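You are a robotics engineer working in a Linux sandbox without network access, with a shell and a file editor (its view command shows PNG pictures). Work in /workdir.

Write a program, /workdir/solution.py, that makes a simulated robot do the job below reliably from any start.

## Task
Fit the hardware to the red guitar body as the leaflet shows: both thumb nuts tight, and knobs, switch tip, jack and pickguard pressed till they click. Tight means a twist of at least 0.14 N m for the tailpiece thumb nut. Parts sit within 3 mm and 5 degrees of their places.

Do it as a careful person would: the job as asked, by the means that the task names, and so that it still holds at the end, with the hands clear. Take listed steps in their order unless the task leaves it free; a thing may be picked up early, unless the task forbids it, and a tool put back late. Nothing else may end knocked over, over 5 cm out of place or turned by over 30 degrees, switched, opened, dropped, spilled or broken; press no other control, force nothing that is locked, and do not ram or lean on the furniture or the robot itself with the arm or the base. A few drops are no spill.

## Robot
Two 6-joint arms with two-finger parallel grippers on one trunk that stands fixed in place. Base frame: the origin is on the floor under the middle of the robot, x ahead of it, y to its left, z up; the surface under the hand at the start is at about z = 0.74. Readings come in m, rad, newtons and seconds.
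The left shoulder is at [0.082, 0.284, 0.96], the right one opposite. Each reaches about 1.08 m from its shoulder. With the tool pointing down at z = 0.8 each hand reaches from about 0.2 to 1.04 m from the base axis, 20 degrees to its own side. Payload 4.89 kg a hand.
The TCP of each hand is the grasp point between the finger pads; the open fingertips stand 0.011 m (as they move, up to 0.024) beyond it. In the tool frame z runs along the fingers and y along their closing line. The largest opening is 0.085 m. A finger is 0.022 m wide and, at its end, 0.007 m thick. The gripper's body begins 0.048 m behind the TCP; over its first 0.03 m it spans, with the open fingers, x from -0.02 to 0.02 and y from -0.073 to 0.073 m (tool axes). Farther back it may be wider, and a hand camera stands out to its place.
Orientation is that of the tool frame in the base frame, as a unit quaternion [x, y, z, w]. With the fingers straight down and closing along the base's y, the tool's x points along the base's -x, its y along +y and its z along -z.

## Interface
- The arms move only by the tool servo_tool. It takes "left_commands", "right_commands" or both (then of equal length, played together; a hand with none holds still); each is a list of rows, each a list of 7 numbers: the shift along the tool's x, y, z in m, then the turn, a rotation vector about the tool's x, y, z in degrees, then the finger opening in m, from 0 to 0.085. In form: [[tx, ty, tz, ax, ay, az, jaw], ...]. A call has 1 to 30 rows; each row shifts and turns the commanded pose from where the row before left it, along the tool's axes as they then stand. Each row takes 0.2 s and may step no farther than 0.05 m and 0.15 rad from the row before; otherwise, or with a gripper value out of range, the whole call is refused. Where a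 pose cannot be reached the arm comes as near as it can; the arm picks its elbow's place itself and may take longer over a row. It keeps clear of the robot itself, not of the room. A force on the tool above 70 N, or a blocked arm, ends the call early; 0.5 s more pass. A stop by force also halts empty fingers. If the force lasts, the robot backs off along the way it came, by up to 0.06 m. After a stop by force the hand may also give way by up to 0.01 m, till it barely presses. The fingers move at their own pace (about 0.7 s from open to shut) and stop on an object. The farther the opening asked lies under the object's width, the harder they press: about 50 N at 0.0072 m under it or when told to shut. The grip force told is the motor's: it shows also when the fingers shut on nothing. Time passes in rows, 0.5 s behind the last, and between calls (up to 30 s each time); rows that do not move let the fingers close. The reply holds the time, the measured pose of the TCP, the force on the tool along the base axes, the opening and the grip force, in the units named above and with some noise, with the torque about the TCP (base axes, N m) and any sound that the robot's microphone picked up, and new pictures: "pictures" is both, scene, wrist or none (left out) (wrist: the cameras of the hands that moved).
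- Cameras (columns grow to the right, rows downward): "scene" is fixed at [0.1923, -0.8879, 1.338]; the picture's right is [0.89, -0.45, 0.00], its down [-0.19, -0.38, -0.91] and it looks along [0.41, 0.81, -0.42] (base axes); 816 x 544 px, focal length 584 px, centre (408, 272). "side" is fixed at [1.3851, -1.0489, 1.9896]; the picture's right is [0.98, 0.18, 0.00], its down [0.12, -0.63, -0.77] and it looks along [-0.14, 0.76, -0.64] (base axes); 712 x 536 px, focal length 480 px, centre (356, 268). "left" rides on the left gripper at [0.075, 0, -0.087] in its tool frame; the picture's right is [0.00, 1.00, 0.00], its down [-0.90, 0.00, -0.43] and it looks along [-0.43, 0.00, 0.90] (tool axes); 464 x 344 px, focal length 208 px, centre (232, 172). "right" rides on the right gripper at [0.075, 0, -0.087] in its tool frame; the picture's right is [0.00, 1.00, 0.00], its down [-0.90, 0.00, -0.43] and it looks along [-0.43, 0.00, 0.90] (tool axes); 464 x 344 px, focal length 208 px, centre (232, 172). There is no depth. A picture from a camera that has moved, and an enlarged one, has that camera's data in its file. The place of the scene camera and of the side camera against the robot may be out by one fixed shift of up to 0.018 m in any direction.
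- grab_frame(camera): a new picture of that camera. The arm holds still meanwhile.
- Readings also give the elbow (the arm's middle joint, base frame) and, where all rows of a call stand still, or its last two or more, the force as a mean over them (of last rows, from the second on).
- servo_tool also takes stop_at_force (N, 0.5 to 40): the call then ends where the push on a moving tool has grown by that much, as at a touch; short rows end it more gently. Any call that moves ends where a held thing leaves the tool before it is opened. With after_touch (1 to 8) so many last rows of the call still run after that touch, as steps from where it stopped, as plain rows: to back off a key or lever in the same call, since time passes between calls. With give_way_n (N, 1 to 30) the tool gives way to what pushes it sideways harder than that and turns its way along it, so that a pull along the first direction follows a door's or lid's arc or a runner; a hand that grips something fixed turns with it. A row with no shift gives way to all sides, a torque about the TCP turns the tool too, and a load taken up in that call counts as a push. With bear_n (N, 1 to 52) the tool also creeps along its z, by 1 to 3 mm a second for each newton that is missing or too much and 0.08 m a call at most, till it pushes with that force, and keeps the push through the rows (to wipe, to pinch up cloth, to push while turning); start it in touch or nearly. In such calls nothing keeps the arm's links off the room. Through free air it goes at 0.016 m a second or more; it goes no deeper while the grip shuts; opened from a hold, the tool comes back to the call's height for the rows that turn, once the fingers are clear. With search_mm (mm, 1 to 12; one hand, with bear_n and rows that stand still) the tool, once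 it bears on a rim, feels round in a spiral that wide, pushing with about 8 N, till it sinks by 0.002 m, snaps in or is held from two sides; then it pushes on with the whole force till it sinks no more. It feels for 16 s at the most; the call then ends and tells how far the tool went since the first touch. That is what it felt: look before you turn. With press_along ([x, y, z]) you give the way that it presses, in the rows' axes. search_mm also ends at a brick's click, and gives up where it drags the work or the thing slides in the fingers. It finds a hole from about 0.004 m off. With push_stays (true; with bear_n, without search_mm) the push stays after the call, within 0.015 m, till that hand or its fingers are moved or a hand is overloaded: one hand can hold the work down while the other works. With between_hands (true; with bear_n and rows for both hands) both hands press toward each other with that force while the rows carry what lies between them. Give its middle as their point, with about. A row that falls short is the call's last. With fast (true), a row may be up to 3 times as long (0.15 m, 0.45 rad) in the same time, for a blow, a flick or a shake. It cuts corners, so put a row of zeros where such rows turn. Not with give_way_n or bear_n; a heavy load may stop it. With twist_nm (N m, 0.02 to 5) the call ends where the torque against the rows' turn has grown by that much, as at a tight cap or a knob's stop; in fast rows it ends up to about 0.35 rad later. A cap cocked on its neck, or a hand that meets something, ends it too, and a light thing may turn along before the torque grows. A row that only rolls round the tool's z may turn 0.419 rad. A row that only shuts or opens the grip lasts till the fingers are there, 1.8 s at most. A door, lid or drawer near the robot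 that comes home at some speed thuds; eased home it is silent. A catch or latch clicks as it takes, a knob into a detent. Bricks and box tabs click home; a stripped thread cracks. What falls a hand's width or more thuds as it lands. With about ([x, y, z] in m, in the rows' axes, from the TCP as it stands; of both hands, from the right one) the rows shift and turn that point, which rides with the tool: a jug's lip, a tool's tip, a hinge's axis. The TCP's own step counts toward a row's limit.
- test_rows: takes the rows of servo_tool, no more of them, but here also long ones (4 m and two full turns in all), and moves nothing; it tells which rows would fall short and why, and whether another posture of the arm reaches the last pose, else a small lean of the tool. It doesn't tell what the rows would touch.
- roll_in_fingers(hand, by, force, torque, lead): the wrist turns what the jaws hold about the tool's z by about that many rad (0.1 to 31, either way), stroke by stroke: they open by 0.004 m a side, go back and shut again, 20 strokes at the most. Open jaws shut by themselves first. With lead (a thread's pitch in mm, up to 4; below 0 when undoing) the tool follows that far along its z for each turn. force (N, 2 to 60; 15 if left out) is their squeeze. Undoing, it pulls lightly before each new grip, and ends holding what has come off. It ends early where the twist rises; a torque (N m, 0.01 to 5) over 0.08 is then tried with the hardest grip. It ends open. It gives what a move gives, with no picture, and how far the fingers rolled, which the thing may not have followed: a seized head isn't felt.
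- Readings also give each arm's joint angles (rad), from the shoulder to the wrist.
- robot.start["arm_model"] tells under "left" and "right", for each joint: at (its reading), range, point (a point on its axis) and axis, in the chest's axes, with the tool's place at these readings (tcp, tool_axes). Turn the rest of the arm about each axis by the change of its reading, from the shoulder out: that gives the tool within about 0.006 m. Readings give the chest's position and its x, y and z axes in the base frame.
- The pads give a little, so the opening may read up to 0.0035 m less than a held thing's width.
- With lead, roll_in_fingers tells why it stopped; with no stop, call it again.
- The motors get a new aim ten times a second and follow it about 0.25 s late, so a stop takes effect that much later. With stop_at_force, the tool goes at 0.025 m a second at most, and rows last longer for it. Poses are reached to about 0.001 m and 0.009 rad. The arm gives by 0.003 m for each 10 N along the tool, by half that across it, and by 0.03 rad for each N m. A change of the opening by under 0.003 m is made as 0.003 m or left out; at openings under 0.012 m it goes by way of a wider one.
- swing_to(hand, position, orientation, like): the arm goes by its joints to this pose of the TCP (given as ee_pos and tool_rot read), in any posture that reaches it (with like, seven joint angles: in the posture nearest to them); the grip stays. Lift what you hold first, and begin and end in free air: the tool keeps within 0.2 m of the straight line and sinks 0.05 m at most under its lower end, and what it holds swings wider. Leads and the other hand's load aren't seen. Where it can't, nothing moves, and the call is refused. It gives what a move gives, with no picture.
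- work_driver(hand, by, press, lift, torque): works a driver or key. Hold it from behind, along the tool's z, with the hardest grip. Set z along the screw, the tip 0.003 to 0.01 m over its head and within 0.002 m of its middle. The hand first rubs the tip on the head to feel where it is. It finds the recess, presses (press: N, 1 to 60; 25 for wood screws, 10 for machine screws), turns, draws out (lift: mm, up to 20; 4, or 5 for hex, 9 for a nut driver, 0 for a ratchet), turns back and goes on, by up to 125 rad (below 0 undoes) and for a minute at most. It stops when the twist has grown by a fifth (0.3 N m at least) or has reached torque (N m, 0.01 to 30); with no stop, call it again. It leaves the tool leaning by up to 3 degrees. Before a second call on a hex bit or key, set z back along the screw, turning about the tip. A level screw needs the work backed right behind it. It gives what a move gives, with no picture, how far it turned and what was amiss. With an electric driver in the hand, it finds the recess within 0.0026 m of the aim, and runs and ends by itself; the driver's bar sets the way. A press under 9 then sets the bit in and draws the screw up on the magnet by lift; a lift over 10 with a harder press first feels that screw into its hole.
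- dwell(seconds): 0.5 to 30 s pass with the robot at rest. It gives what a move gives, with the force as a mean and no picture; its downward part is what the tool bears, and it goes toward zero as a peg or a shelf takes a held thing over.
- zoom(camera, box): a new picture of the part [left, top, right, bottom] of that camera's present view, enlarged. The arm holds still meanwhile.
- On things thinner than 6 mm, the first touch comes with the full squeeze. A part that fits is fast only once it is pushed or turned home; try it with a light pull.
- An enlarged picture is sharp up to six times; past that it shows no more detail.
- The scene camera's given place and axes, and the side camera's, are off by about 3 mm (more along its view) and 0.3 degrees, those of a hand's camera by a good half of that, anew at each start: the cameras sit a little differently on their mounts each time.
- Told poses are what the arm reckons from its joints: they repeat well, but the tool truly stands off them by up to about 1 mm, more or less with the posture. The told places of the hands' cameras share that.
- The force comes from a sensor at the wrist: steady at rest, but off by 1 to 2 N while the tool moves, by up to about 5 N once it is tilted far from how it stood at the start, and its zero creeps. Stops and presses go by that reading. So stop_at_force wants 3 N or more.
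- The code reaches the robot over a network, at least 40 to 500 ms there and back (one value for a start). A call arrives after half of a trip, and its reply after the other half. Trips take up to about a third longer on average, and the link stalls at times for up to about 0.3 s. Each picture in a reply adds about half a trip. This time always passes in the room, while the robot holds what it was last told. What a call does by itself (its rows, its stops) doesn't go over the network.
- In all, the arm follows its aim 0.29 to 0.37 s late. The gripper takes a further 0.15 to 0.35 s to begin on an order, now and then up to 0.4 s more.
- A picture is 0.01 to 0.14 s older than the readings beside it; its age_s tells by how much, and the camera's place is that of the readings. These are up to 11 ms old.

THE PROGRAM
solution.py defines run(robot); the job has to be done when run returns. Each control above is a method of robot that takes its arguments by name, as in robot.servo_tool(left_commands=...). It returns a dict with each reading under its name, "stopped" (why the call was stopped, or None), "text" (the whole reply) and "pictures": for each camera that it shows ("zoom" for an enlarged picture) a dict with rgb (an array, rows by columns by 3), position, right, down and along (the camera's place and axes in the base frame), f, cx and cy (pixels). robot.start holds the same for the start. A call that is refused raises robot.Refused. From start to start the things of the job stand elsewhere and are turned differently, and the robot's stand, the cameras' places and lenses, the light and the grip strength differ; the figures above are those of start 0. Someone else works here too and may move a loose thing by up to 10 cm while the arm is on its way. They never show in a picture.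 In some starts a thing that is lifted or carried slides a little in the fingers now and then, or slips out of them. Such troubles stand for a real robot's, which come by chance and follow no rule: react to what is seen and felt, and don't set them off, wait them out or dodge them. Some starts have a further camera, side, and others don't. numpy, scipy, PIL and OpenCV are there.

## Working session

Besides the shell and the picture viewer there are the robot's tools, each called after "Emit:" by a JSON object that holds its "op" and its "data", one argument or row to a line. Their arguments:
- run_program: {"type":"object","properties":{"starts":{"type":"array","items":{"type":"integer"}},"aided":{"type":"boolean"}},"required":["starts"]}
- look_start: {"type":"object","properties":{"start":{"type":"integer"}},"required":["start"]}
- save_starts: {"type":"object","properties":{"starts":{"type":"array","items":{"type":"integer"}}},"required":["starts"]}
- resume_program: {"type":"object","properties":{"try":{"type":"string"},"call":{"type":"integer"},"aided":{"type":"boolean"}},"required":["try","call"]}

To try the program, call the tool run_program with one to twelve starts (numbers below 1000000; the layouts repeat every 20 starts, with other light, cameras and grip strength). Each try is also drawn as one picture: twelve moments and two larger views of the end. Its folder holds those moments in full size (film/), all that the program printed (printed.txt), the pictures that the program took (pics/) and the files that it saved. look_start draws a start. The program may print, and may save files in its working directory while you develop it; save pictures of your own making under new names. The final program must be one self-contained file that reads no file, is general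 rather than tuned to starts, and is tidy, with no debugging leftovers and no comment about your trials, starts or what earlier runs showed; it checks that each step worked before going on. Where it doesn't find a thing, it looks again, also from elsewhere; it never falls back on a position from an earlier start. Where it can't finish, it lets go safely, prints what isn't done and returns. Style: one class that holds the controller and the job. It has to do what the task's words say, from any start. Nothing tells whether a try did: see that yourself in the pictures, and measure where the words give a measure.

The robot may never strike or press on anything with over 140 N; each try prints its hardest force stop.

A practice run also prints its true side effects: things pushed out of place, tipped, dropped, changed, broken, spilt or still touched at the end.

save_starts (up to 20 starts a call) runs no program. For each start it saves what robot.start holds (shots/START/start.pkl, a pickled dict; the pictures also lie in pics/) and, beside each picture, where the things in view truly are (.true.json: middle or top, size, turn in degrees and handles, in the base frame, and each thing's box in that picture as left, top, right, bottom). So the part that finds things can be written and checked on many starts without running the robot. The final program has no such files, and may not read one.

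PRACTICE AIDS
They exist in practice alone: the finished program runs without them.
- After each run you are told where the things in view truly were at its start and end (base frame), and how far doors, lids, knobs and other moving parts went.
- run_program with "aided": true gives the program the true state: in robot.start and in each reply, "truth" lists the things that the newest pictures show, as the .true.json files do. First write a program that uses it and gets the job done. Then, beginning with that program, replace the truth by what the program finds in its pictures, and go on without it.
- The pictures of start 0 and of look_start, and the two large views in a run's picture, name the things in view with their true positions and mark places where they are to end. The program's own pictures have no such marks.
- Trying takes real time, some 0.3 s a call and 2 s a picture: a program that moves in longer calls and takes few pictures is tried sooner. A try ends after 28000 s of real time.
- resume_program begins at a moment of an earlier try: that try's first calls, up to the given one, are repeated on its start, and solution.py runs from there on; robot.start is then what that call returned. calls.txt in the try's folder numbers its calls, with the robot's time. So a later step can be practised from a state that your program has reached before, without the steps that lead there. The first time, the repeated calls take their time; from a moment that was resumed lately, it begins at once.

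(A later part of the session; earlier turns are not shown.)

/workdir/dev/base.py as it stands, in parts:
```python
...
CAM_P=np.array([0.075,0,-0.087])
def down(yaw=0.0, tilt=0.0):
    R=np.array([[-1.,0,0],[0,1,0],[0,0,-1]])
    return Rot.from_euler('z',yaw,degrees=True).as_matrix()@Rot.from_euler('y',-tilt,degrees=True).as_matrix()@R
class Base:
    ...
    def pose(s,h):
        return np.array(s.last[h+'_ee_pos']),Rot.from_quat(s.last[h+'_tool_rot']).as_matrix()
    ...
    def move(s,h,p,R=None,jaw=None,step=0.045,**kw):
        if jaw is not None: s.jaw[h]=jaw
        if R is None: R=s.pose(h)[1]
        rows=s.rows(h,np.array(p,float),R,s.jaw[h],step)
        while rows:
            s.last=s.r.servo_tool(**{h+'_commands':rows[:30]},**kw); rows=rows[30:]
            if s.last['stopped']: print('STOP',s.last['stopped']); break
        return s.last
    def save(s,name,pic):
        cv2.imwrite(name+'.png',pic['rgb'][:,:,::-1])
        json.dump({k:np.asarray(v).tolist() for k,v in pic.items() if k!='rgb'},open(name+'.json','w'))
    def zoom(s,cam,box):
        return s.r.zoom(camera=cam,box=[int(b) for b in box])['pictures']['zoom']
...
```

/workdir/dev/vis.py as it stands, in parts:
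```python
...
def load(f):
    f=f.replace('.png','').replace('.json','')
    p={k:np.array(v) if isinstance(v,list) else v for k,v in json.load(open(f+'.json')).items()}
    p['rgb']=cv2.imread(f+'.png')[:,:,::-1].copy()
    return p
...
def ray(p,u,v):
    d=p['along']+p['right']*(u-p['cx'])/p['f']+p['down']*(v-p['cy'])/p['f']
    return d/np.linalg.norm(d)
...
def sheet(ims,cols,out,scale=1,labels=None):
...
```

View /workdir/view/a.png

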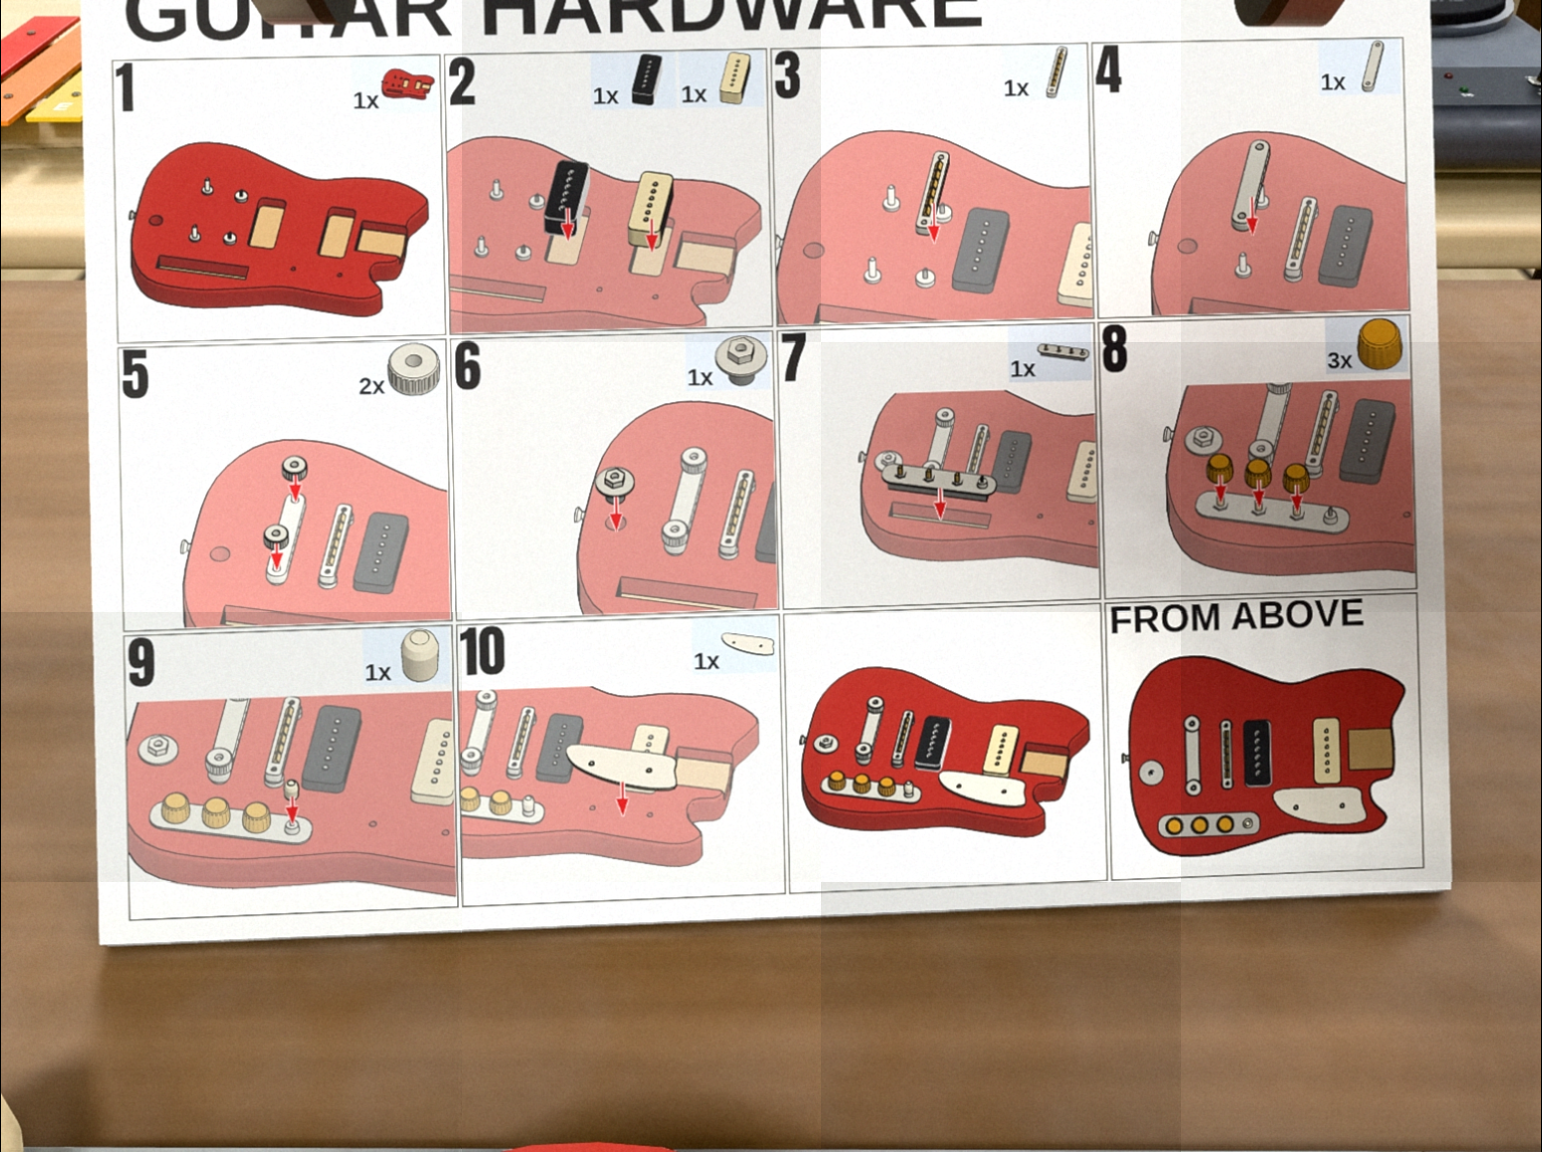

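```bash
cd /workdir; cat >> dev/base.py <<'E'
def proj(p,X):
    d=np.asarray(X,float)-p['position']
    z=d@p['along']
    return np.stack([p['cx']+p['f']*(d@p['right'])/z,p['cy']+p['f']*(d@p['down'])/z],-1)
def aim(X,R,dist,ang=-10):
    """TCP position that puts X at dist from the camera, ang degrees below the optical axis"""
    a=np.radians(25.5+ang)
    return np.array(X)-R@(CAM_P+dist*np.array([-np.sin(a),0,np.cos(a)]))
def zoom_at(b,h,X,size):
    p,R=b.pose(h)
    cam=dict(position=p+R@CAM_P,right=R@[0,1,0],down=R@[-0.9026,0,-0.4305],along=R@[-0.4305,0,0.9026],f=207.7,cx=232,cy=172)
    u,v=proj(cam,X); d=(np.array(X)-cam['position'])@cam['along']
    hh=max(29,207.7*size/2/d); w=hh*464/344
    u=np.clip(u,w,464-w); v=np.clip(v,hh,344-hh)
    return b.zoom(h,[u-w,v-hh,u+w,v+hh])
E
cat > dev/p1.py <<'E'
def run(robot):
    b=Base(robot)
    T=robot.start['truth']; print(T[0])
    for h,sg in (('left',1),('right',-1)):
        for t in T:
            if 'patch' in t['name'] or 'guitar' in t['name'] or t['centre'][1]*sg<0: continue
            X=np.array(t['centre'])
            for k,(yaw,tilt) in enumerate(((0,-15),(-50*sg,25))):
                R=down(yaw,tilt)
                p=aim(X,R,0.2)
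                b.move(h,p,R)
                b.save('%s_%d_%d'%(t['name'].replace(' ','_'),T.index(t),k),zoom_at(b,h,X,max(t['size'])*1.15+0.01))
        if h=='left':
            b.move(h,b.pose(h)[0]+[0,0,0.08],down())
            for y in (0.13,0.07,0.0,-0.07,-0.12):
              for x in (0.66,0.74):
                R=down(0,-15); X=[x,y,0.79]
                b.move(h,aim(X,R,0.22),R); b.save('body_%.2f_%.2f'%(x,y),zoom_at(b,h,X,0.11))
            X=[0.734,0.08,0.79]; R=down(-60,35)
            b.move(h,aim(X,R,0.26),R); b.save('body_obl',zoom_at(b,h,X,0.09))
        b.move(h,[0.55,0.4*sg,1.05],down())
E
cat dev/base.py dev/p1.py > solution.py
```

```text
(no output)
```

Emit:
{"op": "run_program", "data": {
  "starts": [0],
  "aided": true
}}

```text
start 0: the program ran to its end; ended at 89 s after 77 calls; force stops 0; side effects: none; picture: runs/004_start0/film.png
truly, at the start (base frame, m): cream bar pickup middle [0.781, 0.289, 0.761], turned 77.0 degrees; black bar pickup middle [0.912, 0.309, 0.757], turned 129.0 degrees; six-saddle bridge middle [0.568, 0.178, 0.755], turned 157.0 degrees; stop tailpiece middle [0.73, 0.373, 0.754], turned -145.0 degrees; control plate middle [0.83, -0.325, 0.764], turned -90.0 degrees; amber control knob middle [0.913, -0.309, 0.748], turned -95.0 degrees; amber control knob middle [0.786, -0.301, 0.757], turned 148.0 degrees; amber control knob middle [0.671, -0.26, 0.757], turned 97.0 degrees; tailpiece thumb nut middle [0.557, 0.262, 0.754], turned -99.0 degrees; tailpiece thumb nut middle [0.567, 0.403, 0.75], turned -175.0 degrees; switch tip middle [0.542, -0.395, 0.746], turned 133.0 degrees; output jack cup middle [0.577, -0.167, 0.762], turned 95.0 degrees; raised pickguard middle [0.659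, -0.422, 0.753], turned -55.0 degrees; blue patch plug middle [0.805, 0.432, 0.747], turned -90.0 degrees; blue patch plug middle [0.805, 0.474, 0.747], turned -90.0 degrees; red patch plug middle [0.805, 0.516, 0.747], turned -90.0 degrees
truly, at the end (base frame, m): cream bar pickup middle [0.781, 0.289, 0.761], turned 77.0 degrees; black bar pickup middle [0.912, 0.309, 0.757], turned 129.0 degrees; six-saddle bridge middle [0.568, 0.178, 0.755], turned 157.0 degrees; stop tailpiece middle [0.73, 0.373, 0.754], turned -145.0 degrees; control plate middle [0.83, -0.325, 0.764], turned -90.0 degrees; amber control knob middle [0.913, -0.309, 0.748], turned -95.0 degrees; amber control knob middle [0.786, -0.301, 0.757], turned 148.0 degrees; amber control knob middle [0.671, -0.26, 0.757], turned 97.0 degrees; tailpiece thumb nut middle [0.557, 0.262, 0.754], turned -99.0 degrees; tailpiece thumb nut middle [0.567, 0.403, 0.75], turned -175.0 degrees; switch tip middle [0.542, -0.395, 0.746], turned 133.0 degrees; output jack cup middle [0.577, -0.167, 0.762], turned 95.0 degrees; raised pickguard middle [0.659, -0.422, 0.753], turned -55.0 degrees; blue patch plug middle [0.805, 0.432, 0.747], turned -90.0 degrees; yellow patch plug middle [0.805, -0.452, 0.747], turned -90.0 degrees; blue patch plug middle [0.805, 0.474, 0.747], turned -90.0 degrees
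{'name': 'cream bar pickup', 'centre': [0.781, 0.289, 0.761], 'size': [0.034, 0.084, 0.025], 'yaw': 77.0, 'tilt': 0, 'foot_top_z': [0.749, 0.774]}
```

```bash
cd /workdir; python3 - <<'E'
import sys; sys.path.insert(0,'/workdir/dev')
from vis import *
import os
fs=sorted(f for f in glob.glob('/workdir/runs/004_start0/*.png') if 'film' not in f and 'body' not in f)
for k,out in enumerate('ab'):
    g=fs[k*14:(k+1)*14]
    sheet([load(f)['rgb'][::-1,::-1] for f in g],4,f'/workdir/view/{out}.png',labels=[os.path.basename(f) for f in g])
fs=sorted(glob.glob('/workdir/runs/004_start0/body*.png'))
sheet([load(f)['rgb'][::-1,::-1] for f in fs],4,f'/workdir/view/c.png',labels=[os.path.basename(f) for f in fs])
E
```

```text
(no output)
```

View /workdir/view/a.png

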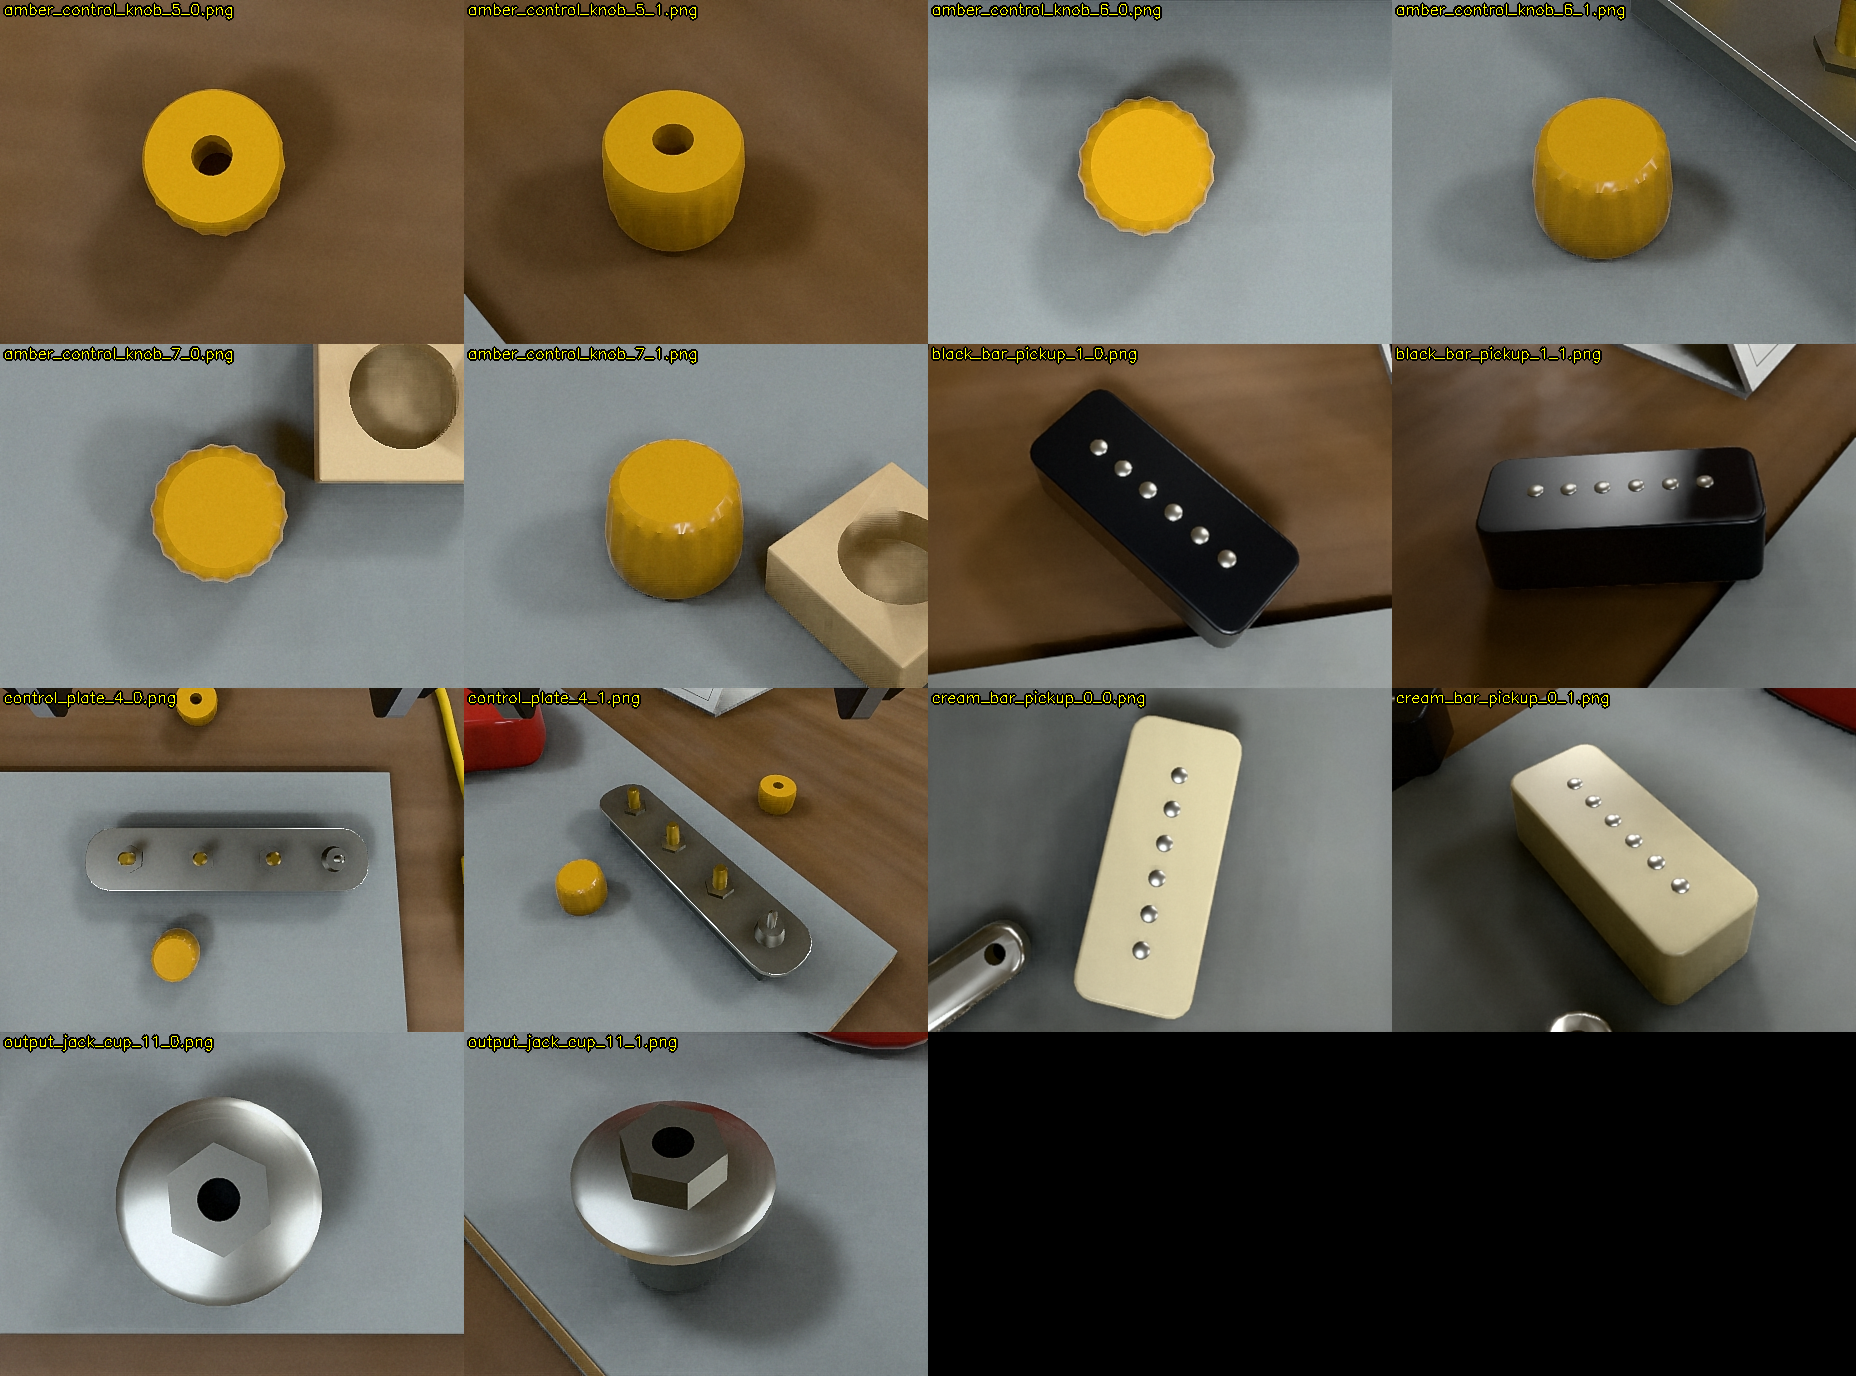

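View /workdir/view/b.png

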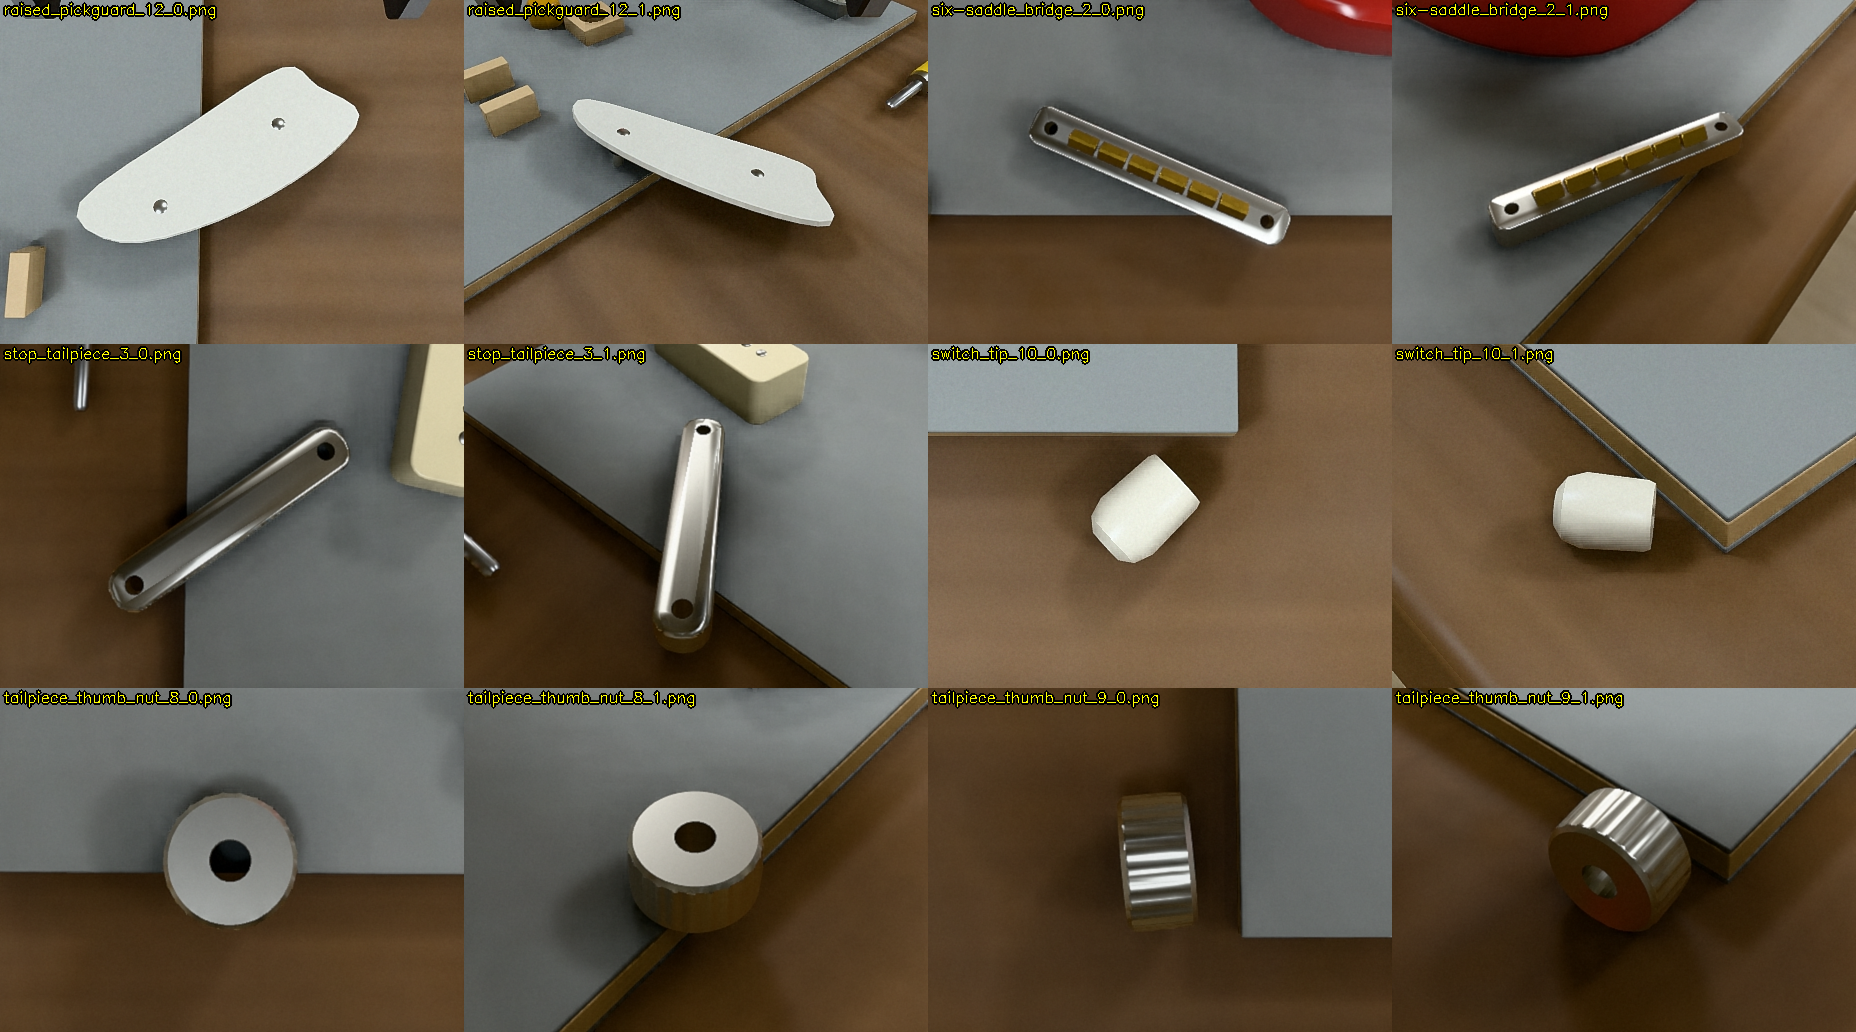

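View /workdir/view/c.png

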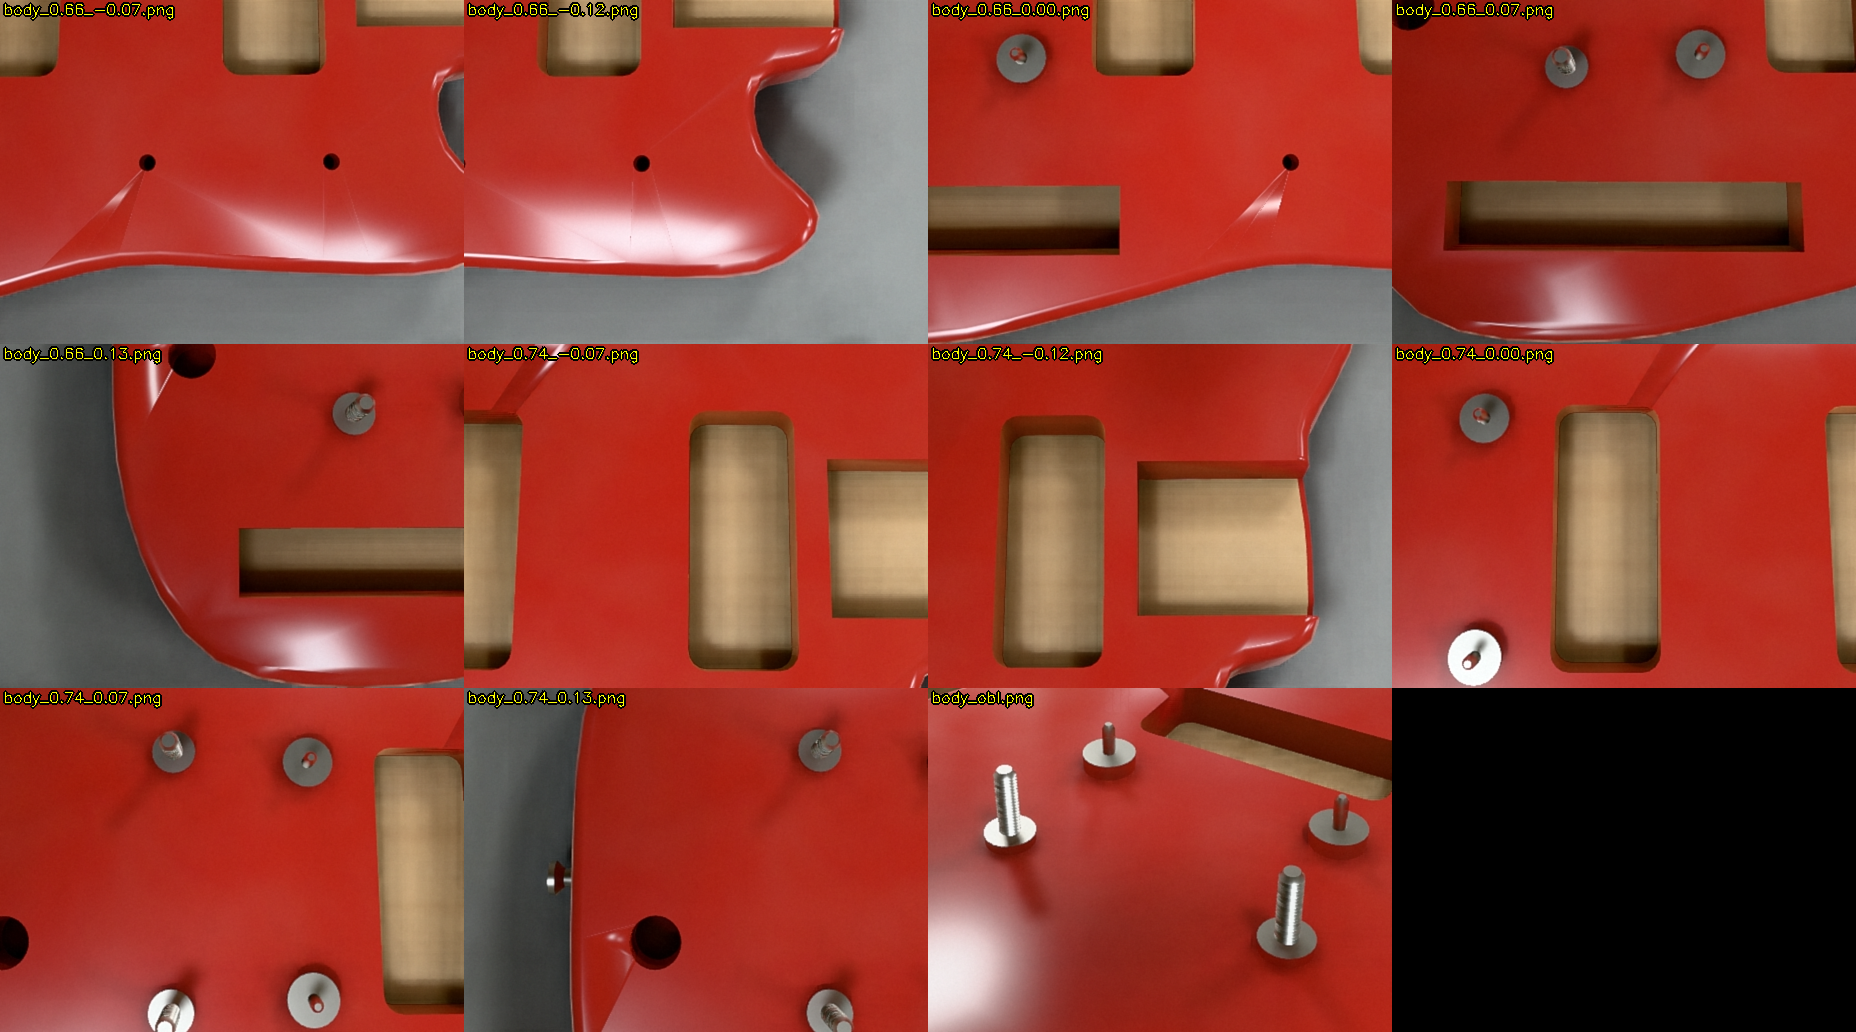

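```bash
cd /workdir; cat >> dev/vis.py <<'E'
def tri(obs):
    A=np.zeros((3,3));b=np.zeros(3)
    for p,(u,v) in obs:
        d=ray(p,u,v); M=np.eye(3)-np.outer(d,d); A+=M; b+=M@p['position']
    return np.linalg.solve(A,b)
def ortho(p,x0,x1,y0,y1,z,res):
    """rows: x from x1 down to x0 ; cols: y from y1 to y0"""
    xs=np.arange(x1,x0,-res); ys=np.arange(y1,y0,-res)
    X=np.stack([*np.meshgrid(xs,ys,indexing='ij'),np.full((len(xs),len(ys)),z)],-1)
    uv=proj(p,X).astype(np.float32)-0.5
    h,w=p['rgb'].shape[:2]
    m=(uv[...,0]>=0)&(uv[...,0]<w-1)&(uv[...,1]>=0)&(uv[...,1]<h-1)
    return cv2.remap(p['rgb'],uv[...,0],uv[...,1],cv2.INTER_LINEAR),m
E
python3 - <<'E'
import sys; sys.path.insert(0,'/workdir/dev')
from vis import *
D='/workdir/runs/004_start0/'
def P(n,u,v): # coordinates in the sheet (flipped)
    return (load(D+n),(464-u%464,344-v%344))
np.set_printoptions(precision=4,suppress=True)
print('peg1',tri([P('body_0.66_-0.07',147.5,163),P('body_0.66_0.00',1290.5,162.5)]))
print('peg2',tri([P('body_0.66_-0.07',331.5,162),P('body_0.66_-0.12',641.5,163.5)]))
print('stud far top',tri([P('body_0.74_0.07',169,741),P('body_0.74_0.13',828,738),P('body_obl',1004,769)]))
print('stud far base',tri([P('body_0.74_0.07',173,751),P('body_0.74_0.13',820,750),P('body_obl',1010,831)]))
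print('stud near top',tri([P('body_0.66_0.13',366,402),P('body_obl',1293,871)]))
print('stud near base',tri([P('body_0.66_0.13',354,413),P('body_0.66_0.07',1566,66),P('body_obl',1287,937)]))
print('post far base',tri([P('body_0.74_0.07',307.5,762),P('body_0.74_0.00',1484,418),P('body_obl',1109,753)]))
print('post far top',tri([P('body_0.74_0.07',310,758),P('body_0.74_0.00',1481,414),P('body_obl',1108,724)]))
print('post near base',tri([P('body_0.74_0.07',314,1001),P('body_0.74_0.00',1475,657),P('body_obl',1339,829)]))
print('post near top',tri([P('body_0.74_0.07',318,1006),P('body_0.74_0.00',1468,662),P('body_obl',1342,797)]))
print('jack',tri([P('body_0.74_0.13',656,942),P('body_0.66_0.13',192,354)]))
E
```

```text
peg1 [ 0.6632 -0.0439  0.7866]
peg2 [ 0.6633 -0.1039  0.7886]
stud far top [0.7762 0.0885 0.8091]
stud far base [0.7762 0.0883 0.7889]
stud near top [0.6944 0.0878 0.8088]
stud near base [0.6943 0.0882 0.7892]
post far base [0.7719 0.0444 0.7908]
post far top [0.7719 0.0441 0.8006]
post near base [0.6974 0.0442 0.7907]
post near top [0.6979 0.0442 0.8011]
jack [0.7149 0.1418 0.7884]
```

```bash
cd /workdir; python3 - <<'E'
import pickle,numpy as np,sys,glob
sys.path.insert(0,'dev')
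from vis import *
from scipy.spatial.transform import Rotation as Rot
np.set_printoptions(precision=4,suppress=True,linewidth=200)
for s in range(8):
    st=pickle.load(open(f'shots/{s}/start.pkl','rb'))
    o=[]
    for h in ('left','right'):
        R=Rot.from_quat(st[h+'_tool_rot']).as_matrix(); p=st['pictures'][h]
        o+=[R.T@(p['position']-st[h+'_ee_pos']),R.T@p['along']]
    print(s,*o)
ims=[cv2.resize(pickle.load(open(f'shots/{s}/start.pkl','rb'))['pictures'][h]['rgb'][170:],None,fx=1,fy=1) for s in range(8) for h in ('left','right')]
sheet(ims,4,'view/a.png')
E
```

```text
0 [ 0.0743 -0.0006 -0.0878] [-0.4294  0.0009  0.9031] [ 0.0762 -0.0007 -0.0873] [-0.4304 -0.0002  0.9026]
1 [ 0.0761 -0.0008 -0.088 ] [-0.4315  0.0005  0.9021] [ 0.0756  0.0011 -0.0872] [-0.4322  0.0002  0.9018]
2 [ 0.074   0.0006 -0.0881] [-0.4296 -0.0013  0.903 ] [ 0.0745 -0.0014 -0.0874] [-0.4295 -0.0006  0.903 ]
3 [ 0.0748 -0.0007 -0.0874] [-0.4304 -0.0009  0.9027] [ 0.0758 -0.0003 -0.0875] [-0.4296 -0.001   0.903 ]
4 [ 0.0744  0.0003 -0.088 ] [-0.4297 -0.0004  0.9029] [ 0.0752 -0.001  -0.0876] [-0.4302  0.0003  0.9028]
5 [ 0.0763  0.0006 -0.0875] [-0.4317  0.0002  0.902 ] [ 0.0745  0.0005 -0.0875] [-0.4308  0.0006  0.9025]
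6 [ 0.076   0.0009 -0.0877] [-0.4301  0.0004  0.9029] [ 0.0739  0.0009 -0.0875] [-0.4294  0.0021  0.9031]
7 [ 0.074  -0.0004 -0.0877] [-0.4305  0.0012  0.9026] [ 0.0765 -0.001  -0.0873] [-0.4317  0.0015  0.902 ]
```

View /workdir/view/a.png

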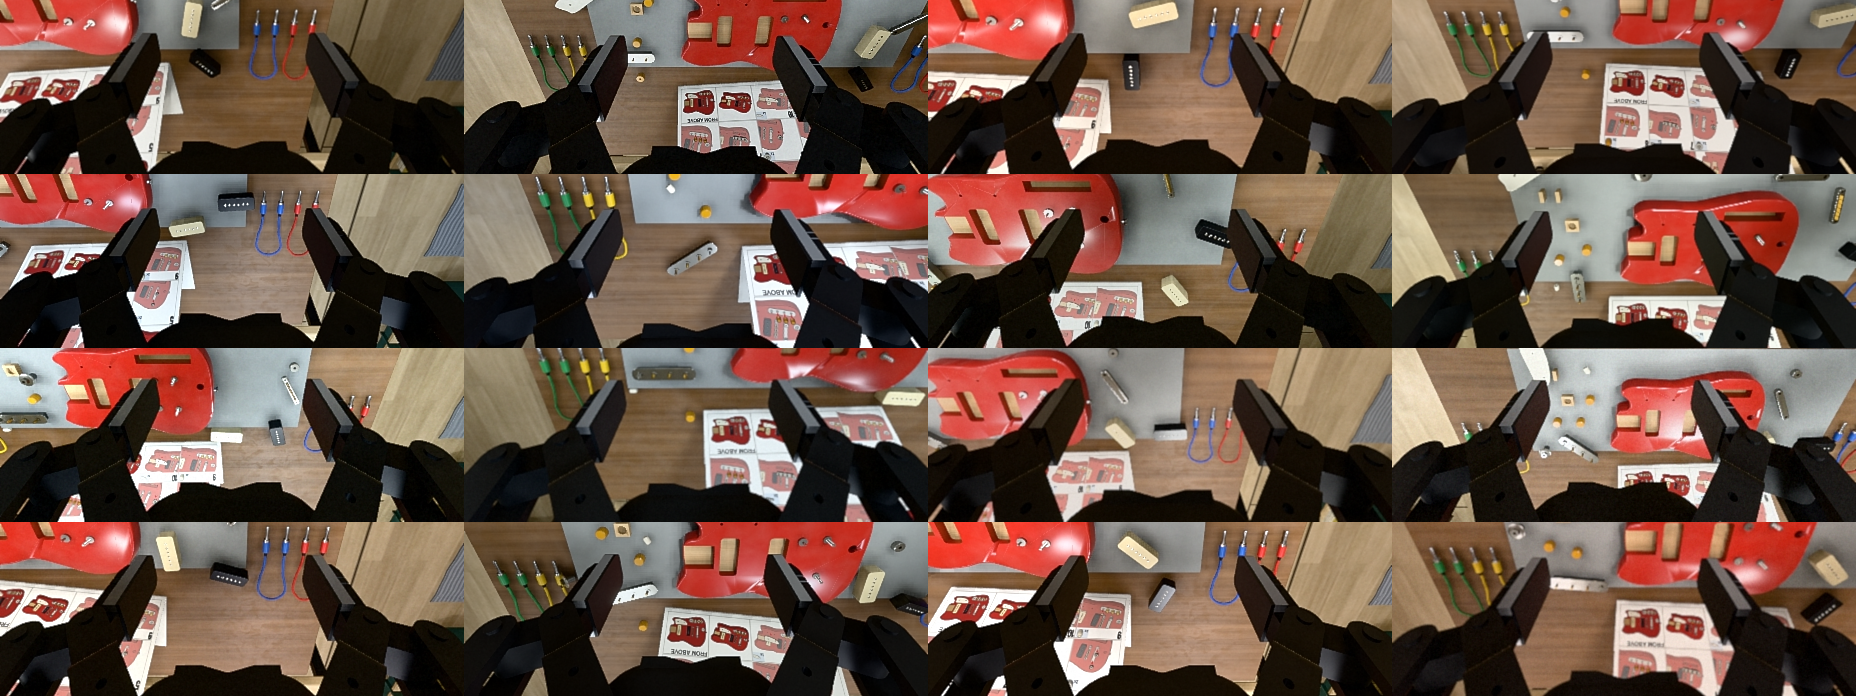

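```bash
cd /workdir; cat > dev/p1.py <<'E'
def run(robot):
    b=Base(robot); h='right'
    np.set_printoptions(precision=4,suppress=True,linewidth=200)
    sc=robot.start['pictures']['scene']
    X=np.array([0.55,-0.2,1.12])
    d=X-sc['position']; az=np.degrees(np.arctan2(d[1],d[0]))
    def shot(name,size,dz):
        c=b.pose(h)[0]+[0,0,dz]; u,v=proj(sc,c); k=sc['f']*size/2/((c-sc['position'])@sc['along'])
        b.save(name,b.zoom('scene',[max(0,u-1.5*k),max(0,v-k),u+1.5*k,v+k])); json.dump([x.tolist() for x in b.pose(h)],open(name+'.pose','w'))
    b.move('left',[0.45,0.5,1.1])
    X[2]=1.0
    for nm,yaw in (('front',az),('side',az-90)):
        b.move(h,X,down(yaw),0.085); shot(nm+'_all',0.36,0.13)
        for jaw in ((0.085,0.05,0.025,0.0) if nm=='front' else (0.025,)):
            b.move(h,X,down(yaw),jaw); b.move(h,X,down(yaw),jaw); shot('%s_%02d'%(nm,jaw*1000),0.16,0.04)
    b.move(h,[0.62,-0.17,0.85],down(0))
    for i in range(6):
        b.last=robot.servo_tool(right_commands=[[0,0,0,0,0,0,0.025]]); print(b.last['clock'],b.pose(h)[0],b.last['right_tool_rot'])
    for jaw in (0.085,0.07,0.05,0.035,0.022,0.012,0.0):
        b.move(h,[0.60,-0.215,0.79],down(0),jaw); b.move(h,[0.60,-0.215,0.79],down(0),jaw)
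        if jaw>0.06: continue
        b.move(h,[0.60,-0.215,0.745],down(0),step=0.003,stop_at_force=4)
        r=robot.dwell(seconds=0.5)
        print(jaw,b.last['right_opening'],b.pose(h)[0],b.last['right_force'],r['right_ee_pos'],r['right_force'])
        if jaw==0.05:
            print(b.last['text']); print(b.last.keys())
            for i in range(3):
                b.last=robot.servo_tool(right_commands=[[0,0,0,0,0,0,jaw]]*3); print(b.last['clock'],b.pose(h)[0],b.last['right_force'])
            for i in range(5):
                b.last=robot.servo_tool(right_commands=[[0,0,0.002,0,0,0,jaw]]); print(b.last['clock'],b.pose(h)[0],b.last['right_force'])
            for i in range(3):
                b.last=robot.servo_tool(right_commands=[[0,0,0,0,0,0,jaw]]*3); print(b.last['clock'],b.pose(h)[0],b.last['right_force'])
        b.move(h,[0.60,-0.215,0.79],down(0))
    print(robot.test_rows(right_commands=[[0,0,0,0,0,200,0.02],[0,0.5,0,0,80,0,0.02]]))
E
cat dev/base.py dev/p1.py > solution.py
```

```text
(no output)
```

Emit:
{"op": "run_program", "data": {
  "starts": [0],
  "aided": true
}}

```text
start 0: the program ran to its end; ended at 78 s after 68 calls; force stops 0; side effects: none; picture: runs/005_start0/film.png
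truly, at the start (base frame, m): cream bar pickup middle [0.781, 0.289, 0.761], turned 77.0 degrees; black bar pickup middle [0.912, 0.309, 0.757], turned 129.0 degrees; six-saddle bridge middle [0.568, 0.178, 0.755], turned 157.0 degrees; stop tailpiece middle [0.73, 0.373, 0.754], turned -145.0 degrees; control plate middle [0.83, -0.325, 0.764], turned -90.0 degrees; amber control knob middle [0.913, -0.309, 0.748], turned -95.0 degrees; amber control knob middle [0.786, -0.301, 0.757], turned 148.0 degrees; amber control knob middle [0.671, -0.26, 0.757], turned 97.0 degrees; tailpiece thumb nut middle [0.557, 0.262, 0.754], turned -99.0 degrees; tailpiece thumb nut middle [0.567, 0.403, 0.75], turned -175.0 degrees; switch tip middle [0.542, -0.395, 0.746], turned 133.0 degrees; output jack cup middle [0.577, -0.167, 0.762], turned 95.0 degrees; raised pickguard middle [0.659, -0.422, 0.753], turned -55.0 degrees; blue patch plug middle [0.805, 0.432, 0.747], turned -90.0 degrees; blue patch plug middle [0.805, 0.474, 0.747], turned -90.0 degrees; red patch plug middle [0.805, 0.516, 0.747], turned -90.0 degrees
truly, at the end (base frame, m): cream bar pickup middle [0.781, 0.289, 0.761], turned 77.0 degrees; black bar pickup middle [0.912, 0.309, 0.757], turned 129.0 degrees; six-saddle bridge middle [0.568, 0.178, 0.755], turned 157.0 degrees; stop tailpiece middle [0.73, 0.373, 0.754], turned -145.0 degrees; control plate middle [0.83, -0.325, 0.764], turned -90.0 degrees; amber control knob middle [0.913, -0.309, 0.748], turned -95.0 degrees; amber control knob middle [0.786, -0.301, 0.757], turned 148.0 degrees; amber control knob middle [0.671, -0.26, 0.757], turned 97.0 degrees; tailpiece thumb nut middle [0.557, 0.262, 0.754], turned -99.0 degrees; tailpiece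 thumb nut middle [0.567, 0.403, 0.75], turned -175.0 degrees; switch tip middle [0.542, -0.395, 0.746], turned 133.0 degrees; output jack cup middle [0.577, -0.167, 0.762], turned 95.0 degrees; raised pickguard middle [0.66, -0.422, 0.753], turned -55.0 degrees; guitar work board middle [0.715, -0.01, 0.752], turned -90.0 degrees; half-size guitar body middle [0.734, -0.005, 0.779], turned -90.0 degrees; yellow patch plug middle [0.805, -0.452, 0.747], turned -90.0 degrees
); short by 0.001 m and 0.559 rad; another posture of the arm reaches the last pose)', 'truth': [{'name': 'cream bar pickup', 'centre': [0.781, 0.289, 0.761], 'size': [0.034, 0.084, 0.025], 'yaw': 77.0, 'tilt': 0, 'foot_top_z': [0.749, 0.774]}, {'name': 'black bar pickup', 'centre': [0.912, 0.309, 0.757], 'size': [0.034, 0.084, 0.025], 'yaw': 129.0, 'tilt': 7, 'foot_top_z': [0.74, 0.775]}, {'name': 'six-saddle bridge', 'centre': [0.568, 0.178, 0.755], 'size': [0.013, 0.087, 0.013], 'yaw': 157.0, 'tilt': 0, 'foot_top_z': [0.749, 0.762]}, {'name': 'stop tailpiece', 'centre': [0.73, 0.373, 0.754], 'size': [0.018, 0.1, 0.011], 'yaw': -145.0, 'tilt': 0, 'foot_top_z': [0.749, 0.76]}, {'name': 'control plate', 'centre': [0.83, -0.325, 0.764], 'size': [0.132, 0.029, 0.031], 'yaw': -90.0, 'tilt': 0, 'foot_top_z': [0.749, 0.78]}, {'name': 'amber control knob', 'centre': [0.913, -0.309, 0.748], 'size': [0.022, 0.022, 0.016], 'yaw': -95.0, 'tilt': 180, 'foot_top_z': [0.74, 0.756]}, {'name': 'amber control knob', 'centre': [0.786, -0.301, 0.757], 'size': [0.022, 0.022, 0.016], 'yaw': 148.0, 'tilt': 0, 'foot_top_z': [0.749, 0.765]}, {'name': 'amber control knob', 'centre': [0.671, -0.26, 0.757], 'size': [0.022, 0.022, 0.016], 'yaw': 97.0, 'tilt': 0, 'foot_top_z': [0.749, 0.765]}, {'name': 'tailpiece thumb nut', 'centre':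 [0.557, 0.262, 0.754], 'size': [0.021, 0.021, 0.011], 'yaw': -99.0, 'tilt': 0, 'foot_top_z': [0.749, 0.76]}, {'name': 'tailpiece thumb nut', 'centre': [0.567, 0.403, 0.75], 'size': [0.021, 0.021, 0.011], 'yaw': -175.0, 'tilt': 90, 'foot_top_z': [0.736, 0.763]}, {'name': 'switch tip', 'centre': [0.542, -0.395, 0.746], 'size': [0.012, 0.012, 0.016], 'yaw': 133.0, 'tilt': 90, 'foot_top_z': [0.74, 0.752]}, {'name': 'output jack cup', 'centre': [0.577, -0.167, 0.762], 'size': [0.032, 0.032, 0.027], 'yaw': 95.0, 'tilt': 0, 'foot_top_z': [0.749, 0.776]}, {'name': 'raised pickguard', 'centre': [0.66, -0.422, 0.753], 'size': [0.121, 0.049, 0.017], 'yaw': -55.0, 'tilt': 22, 'foot_top_z': [0.727, 0.778]}, {'name': 'guitar work board', 'centre': [0.715, -0.01, 0.752], 'size': [0.8, 0.32, 0.025], 'yaw': -90.0, 'tilt': 0, 'foot_top_z': [0.74, 0.765]}, {'name': 'half-size guitar body', 'centre': [0.734, -0.005, 0.779], 'size': [0.369, 0.255, 0.061], 'yaw': -90.0, 'tilt': 0, 'foot_top_z': [0.749, 0.81]}, {'name': 'yellow patch plug', 'centre': [0.805, -0.452, 0.747], 'size': [0.014, 0.014, 0.07], 'yaw': -90.0, 'tilt': 90, 'foot_top_z': [0.74, 0.754]}], 'pictures': {}}
```

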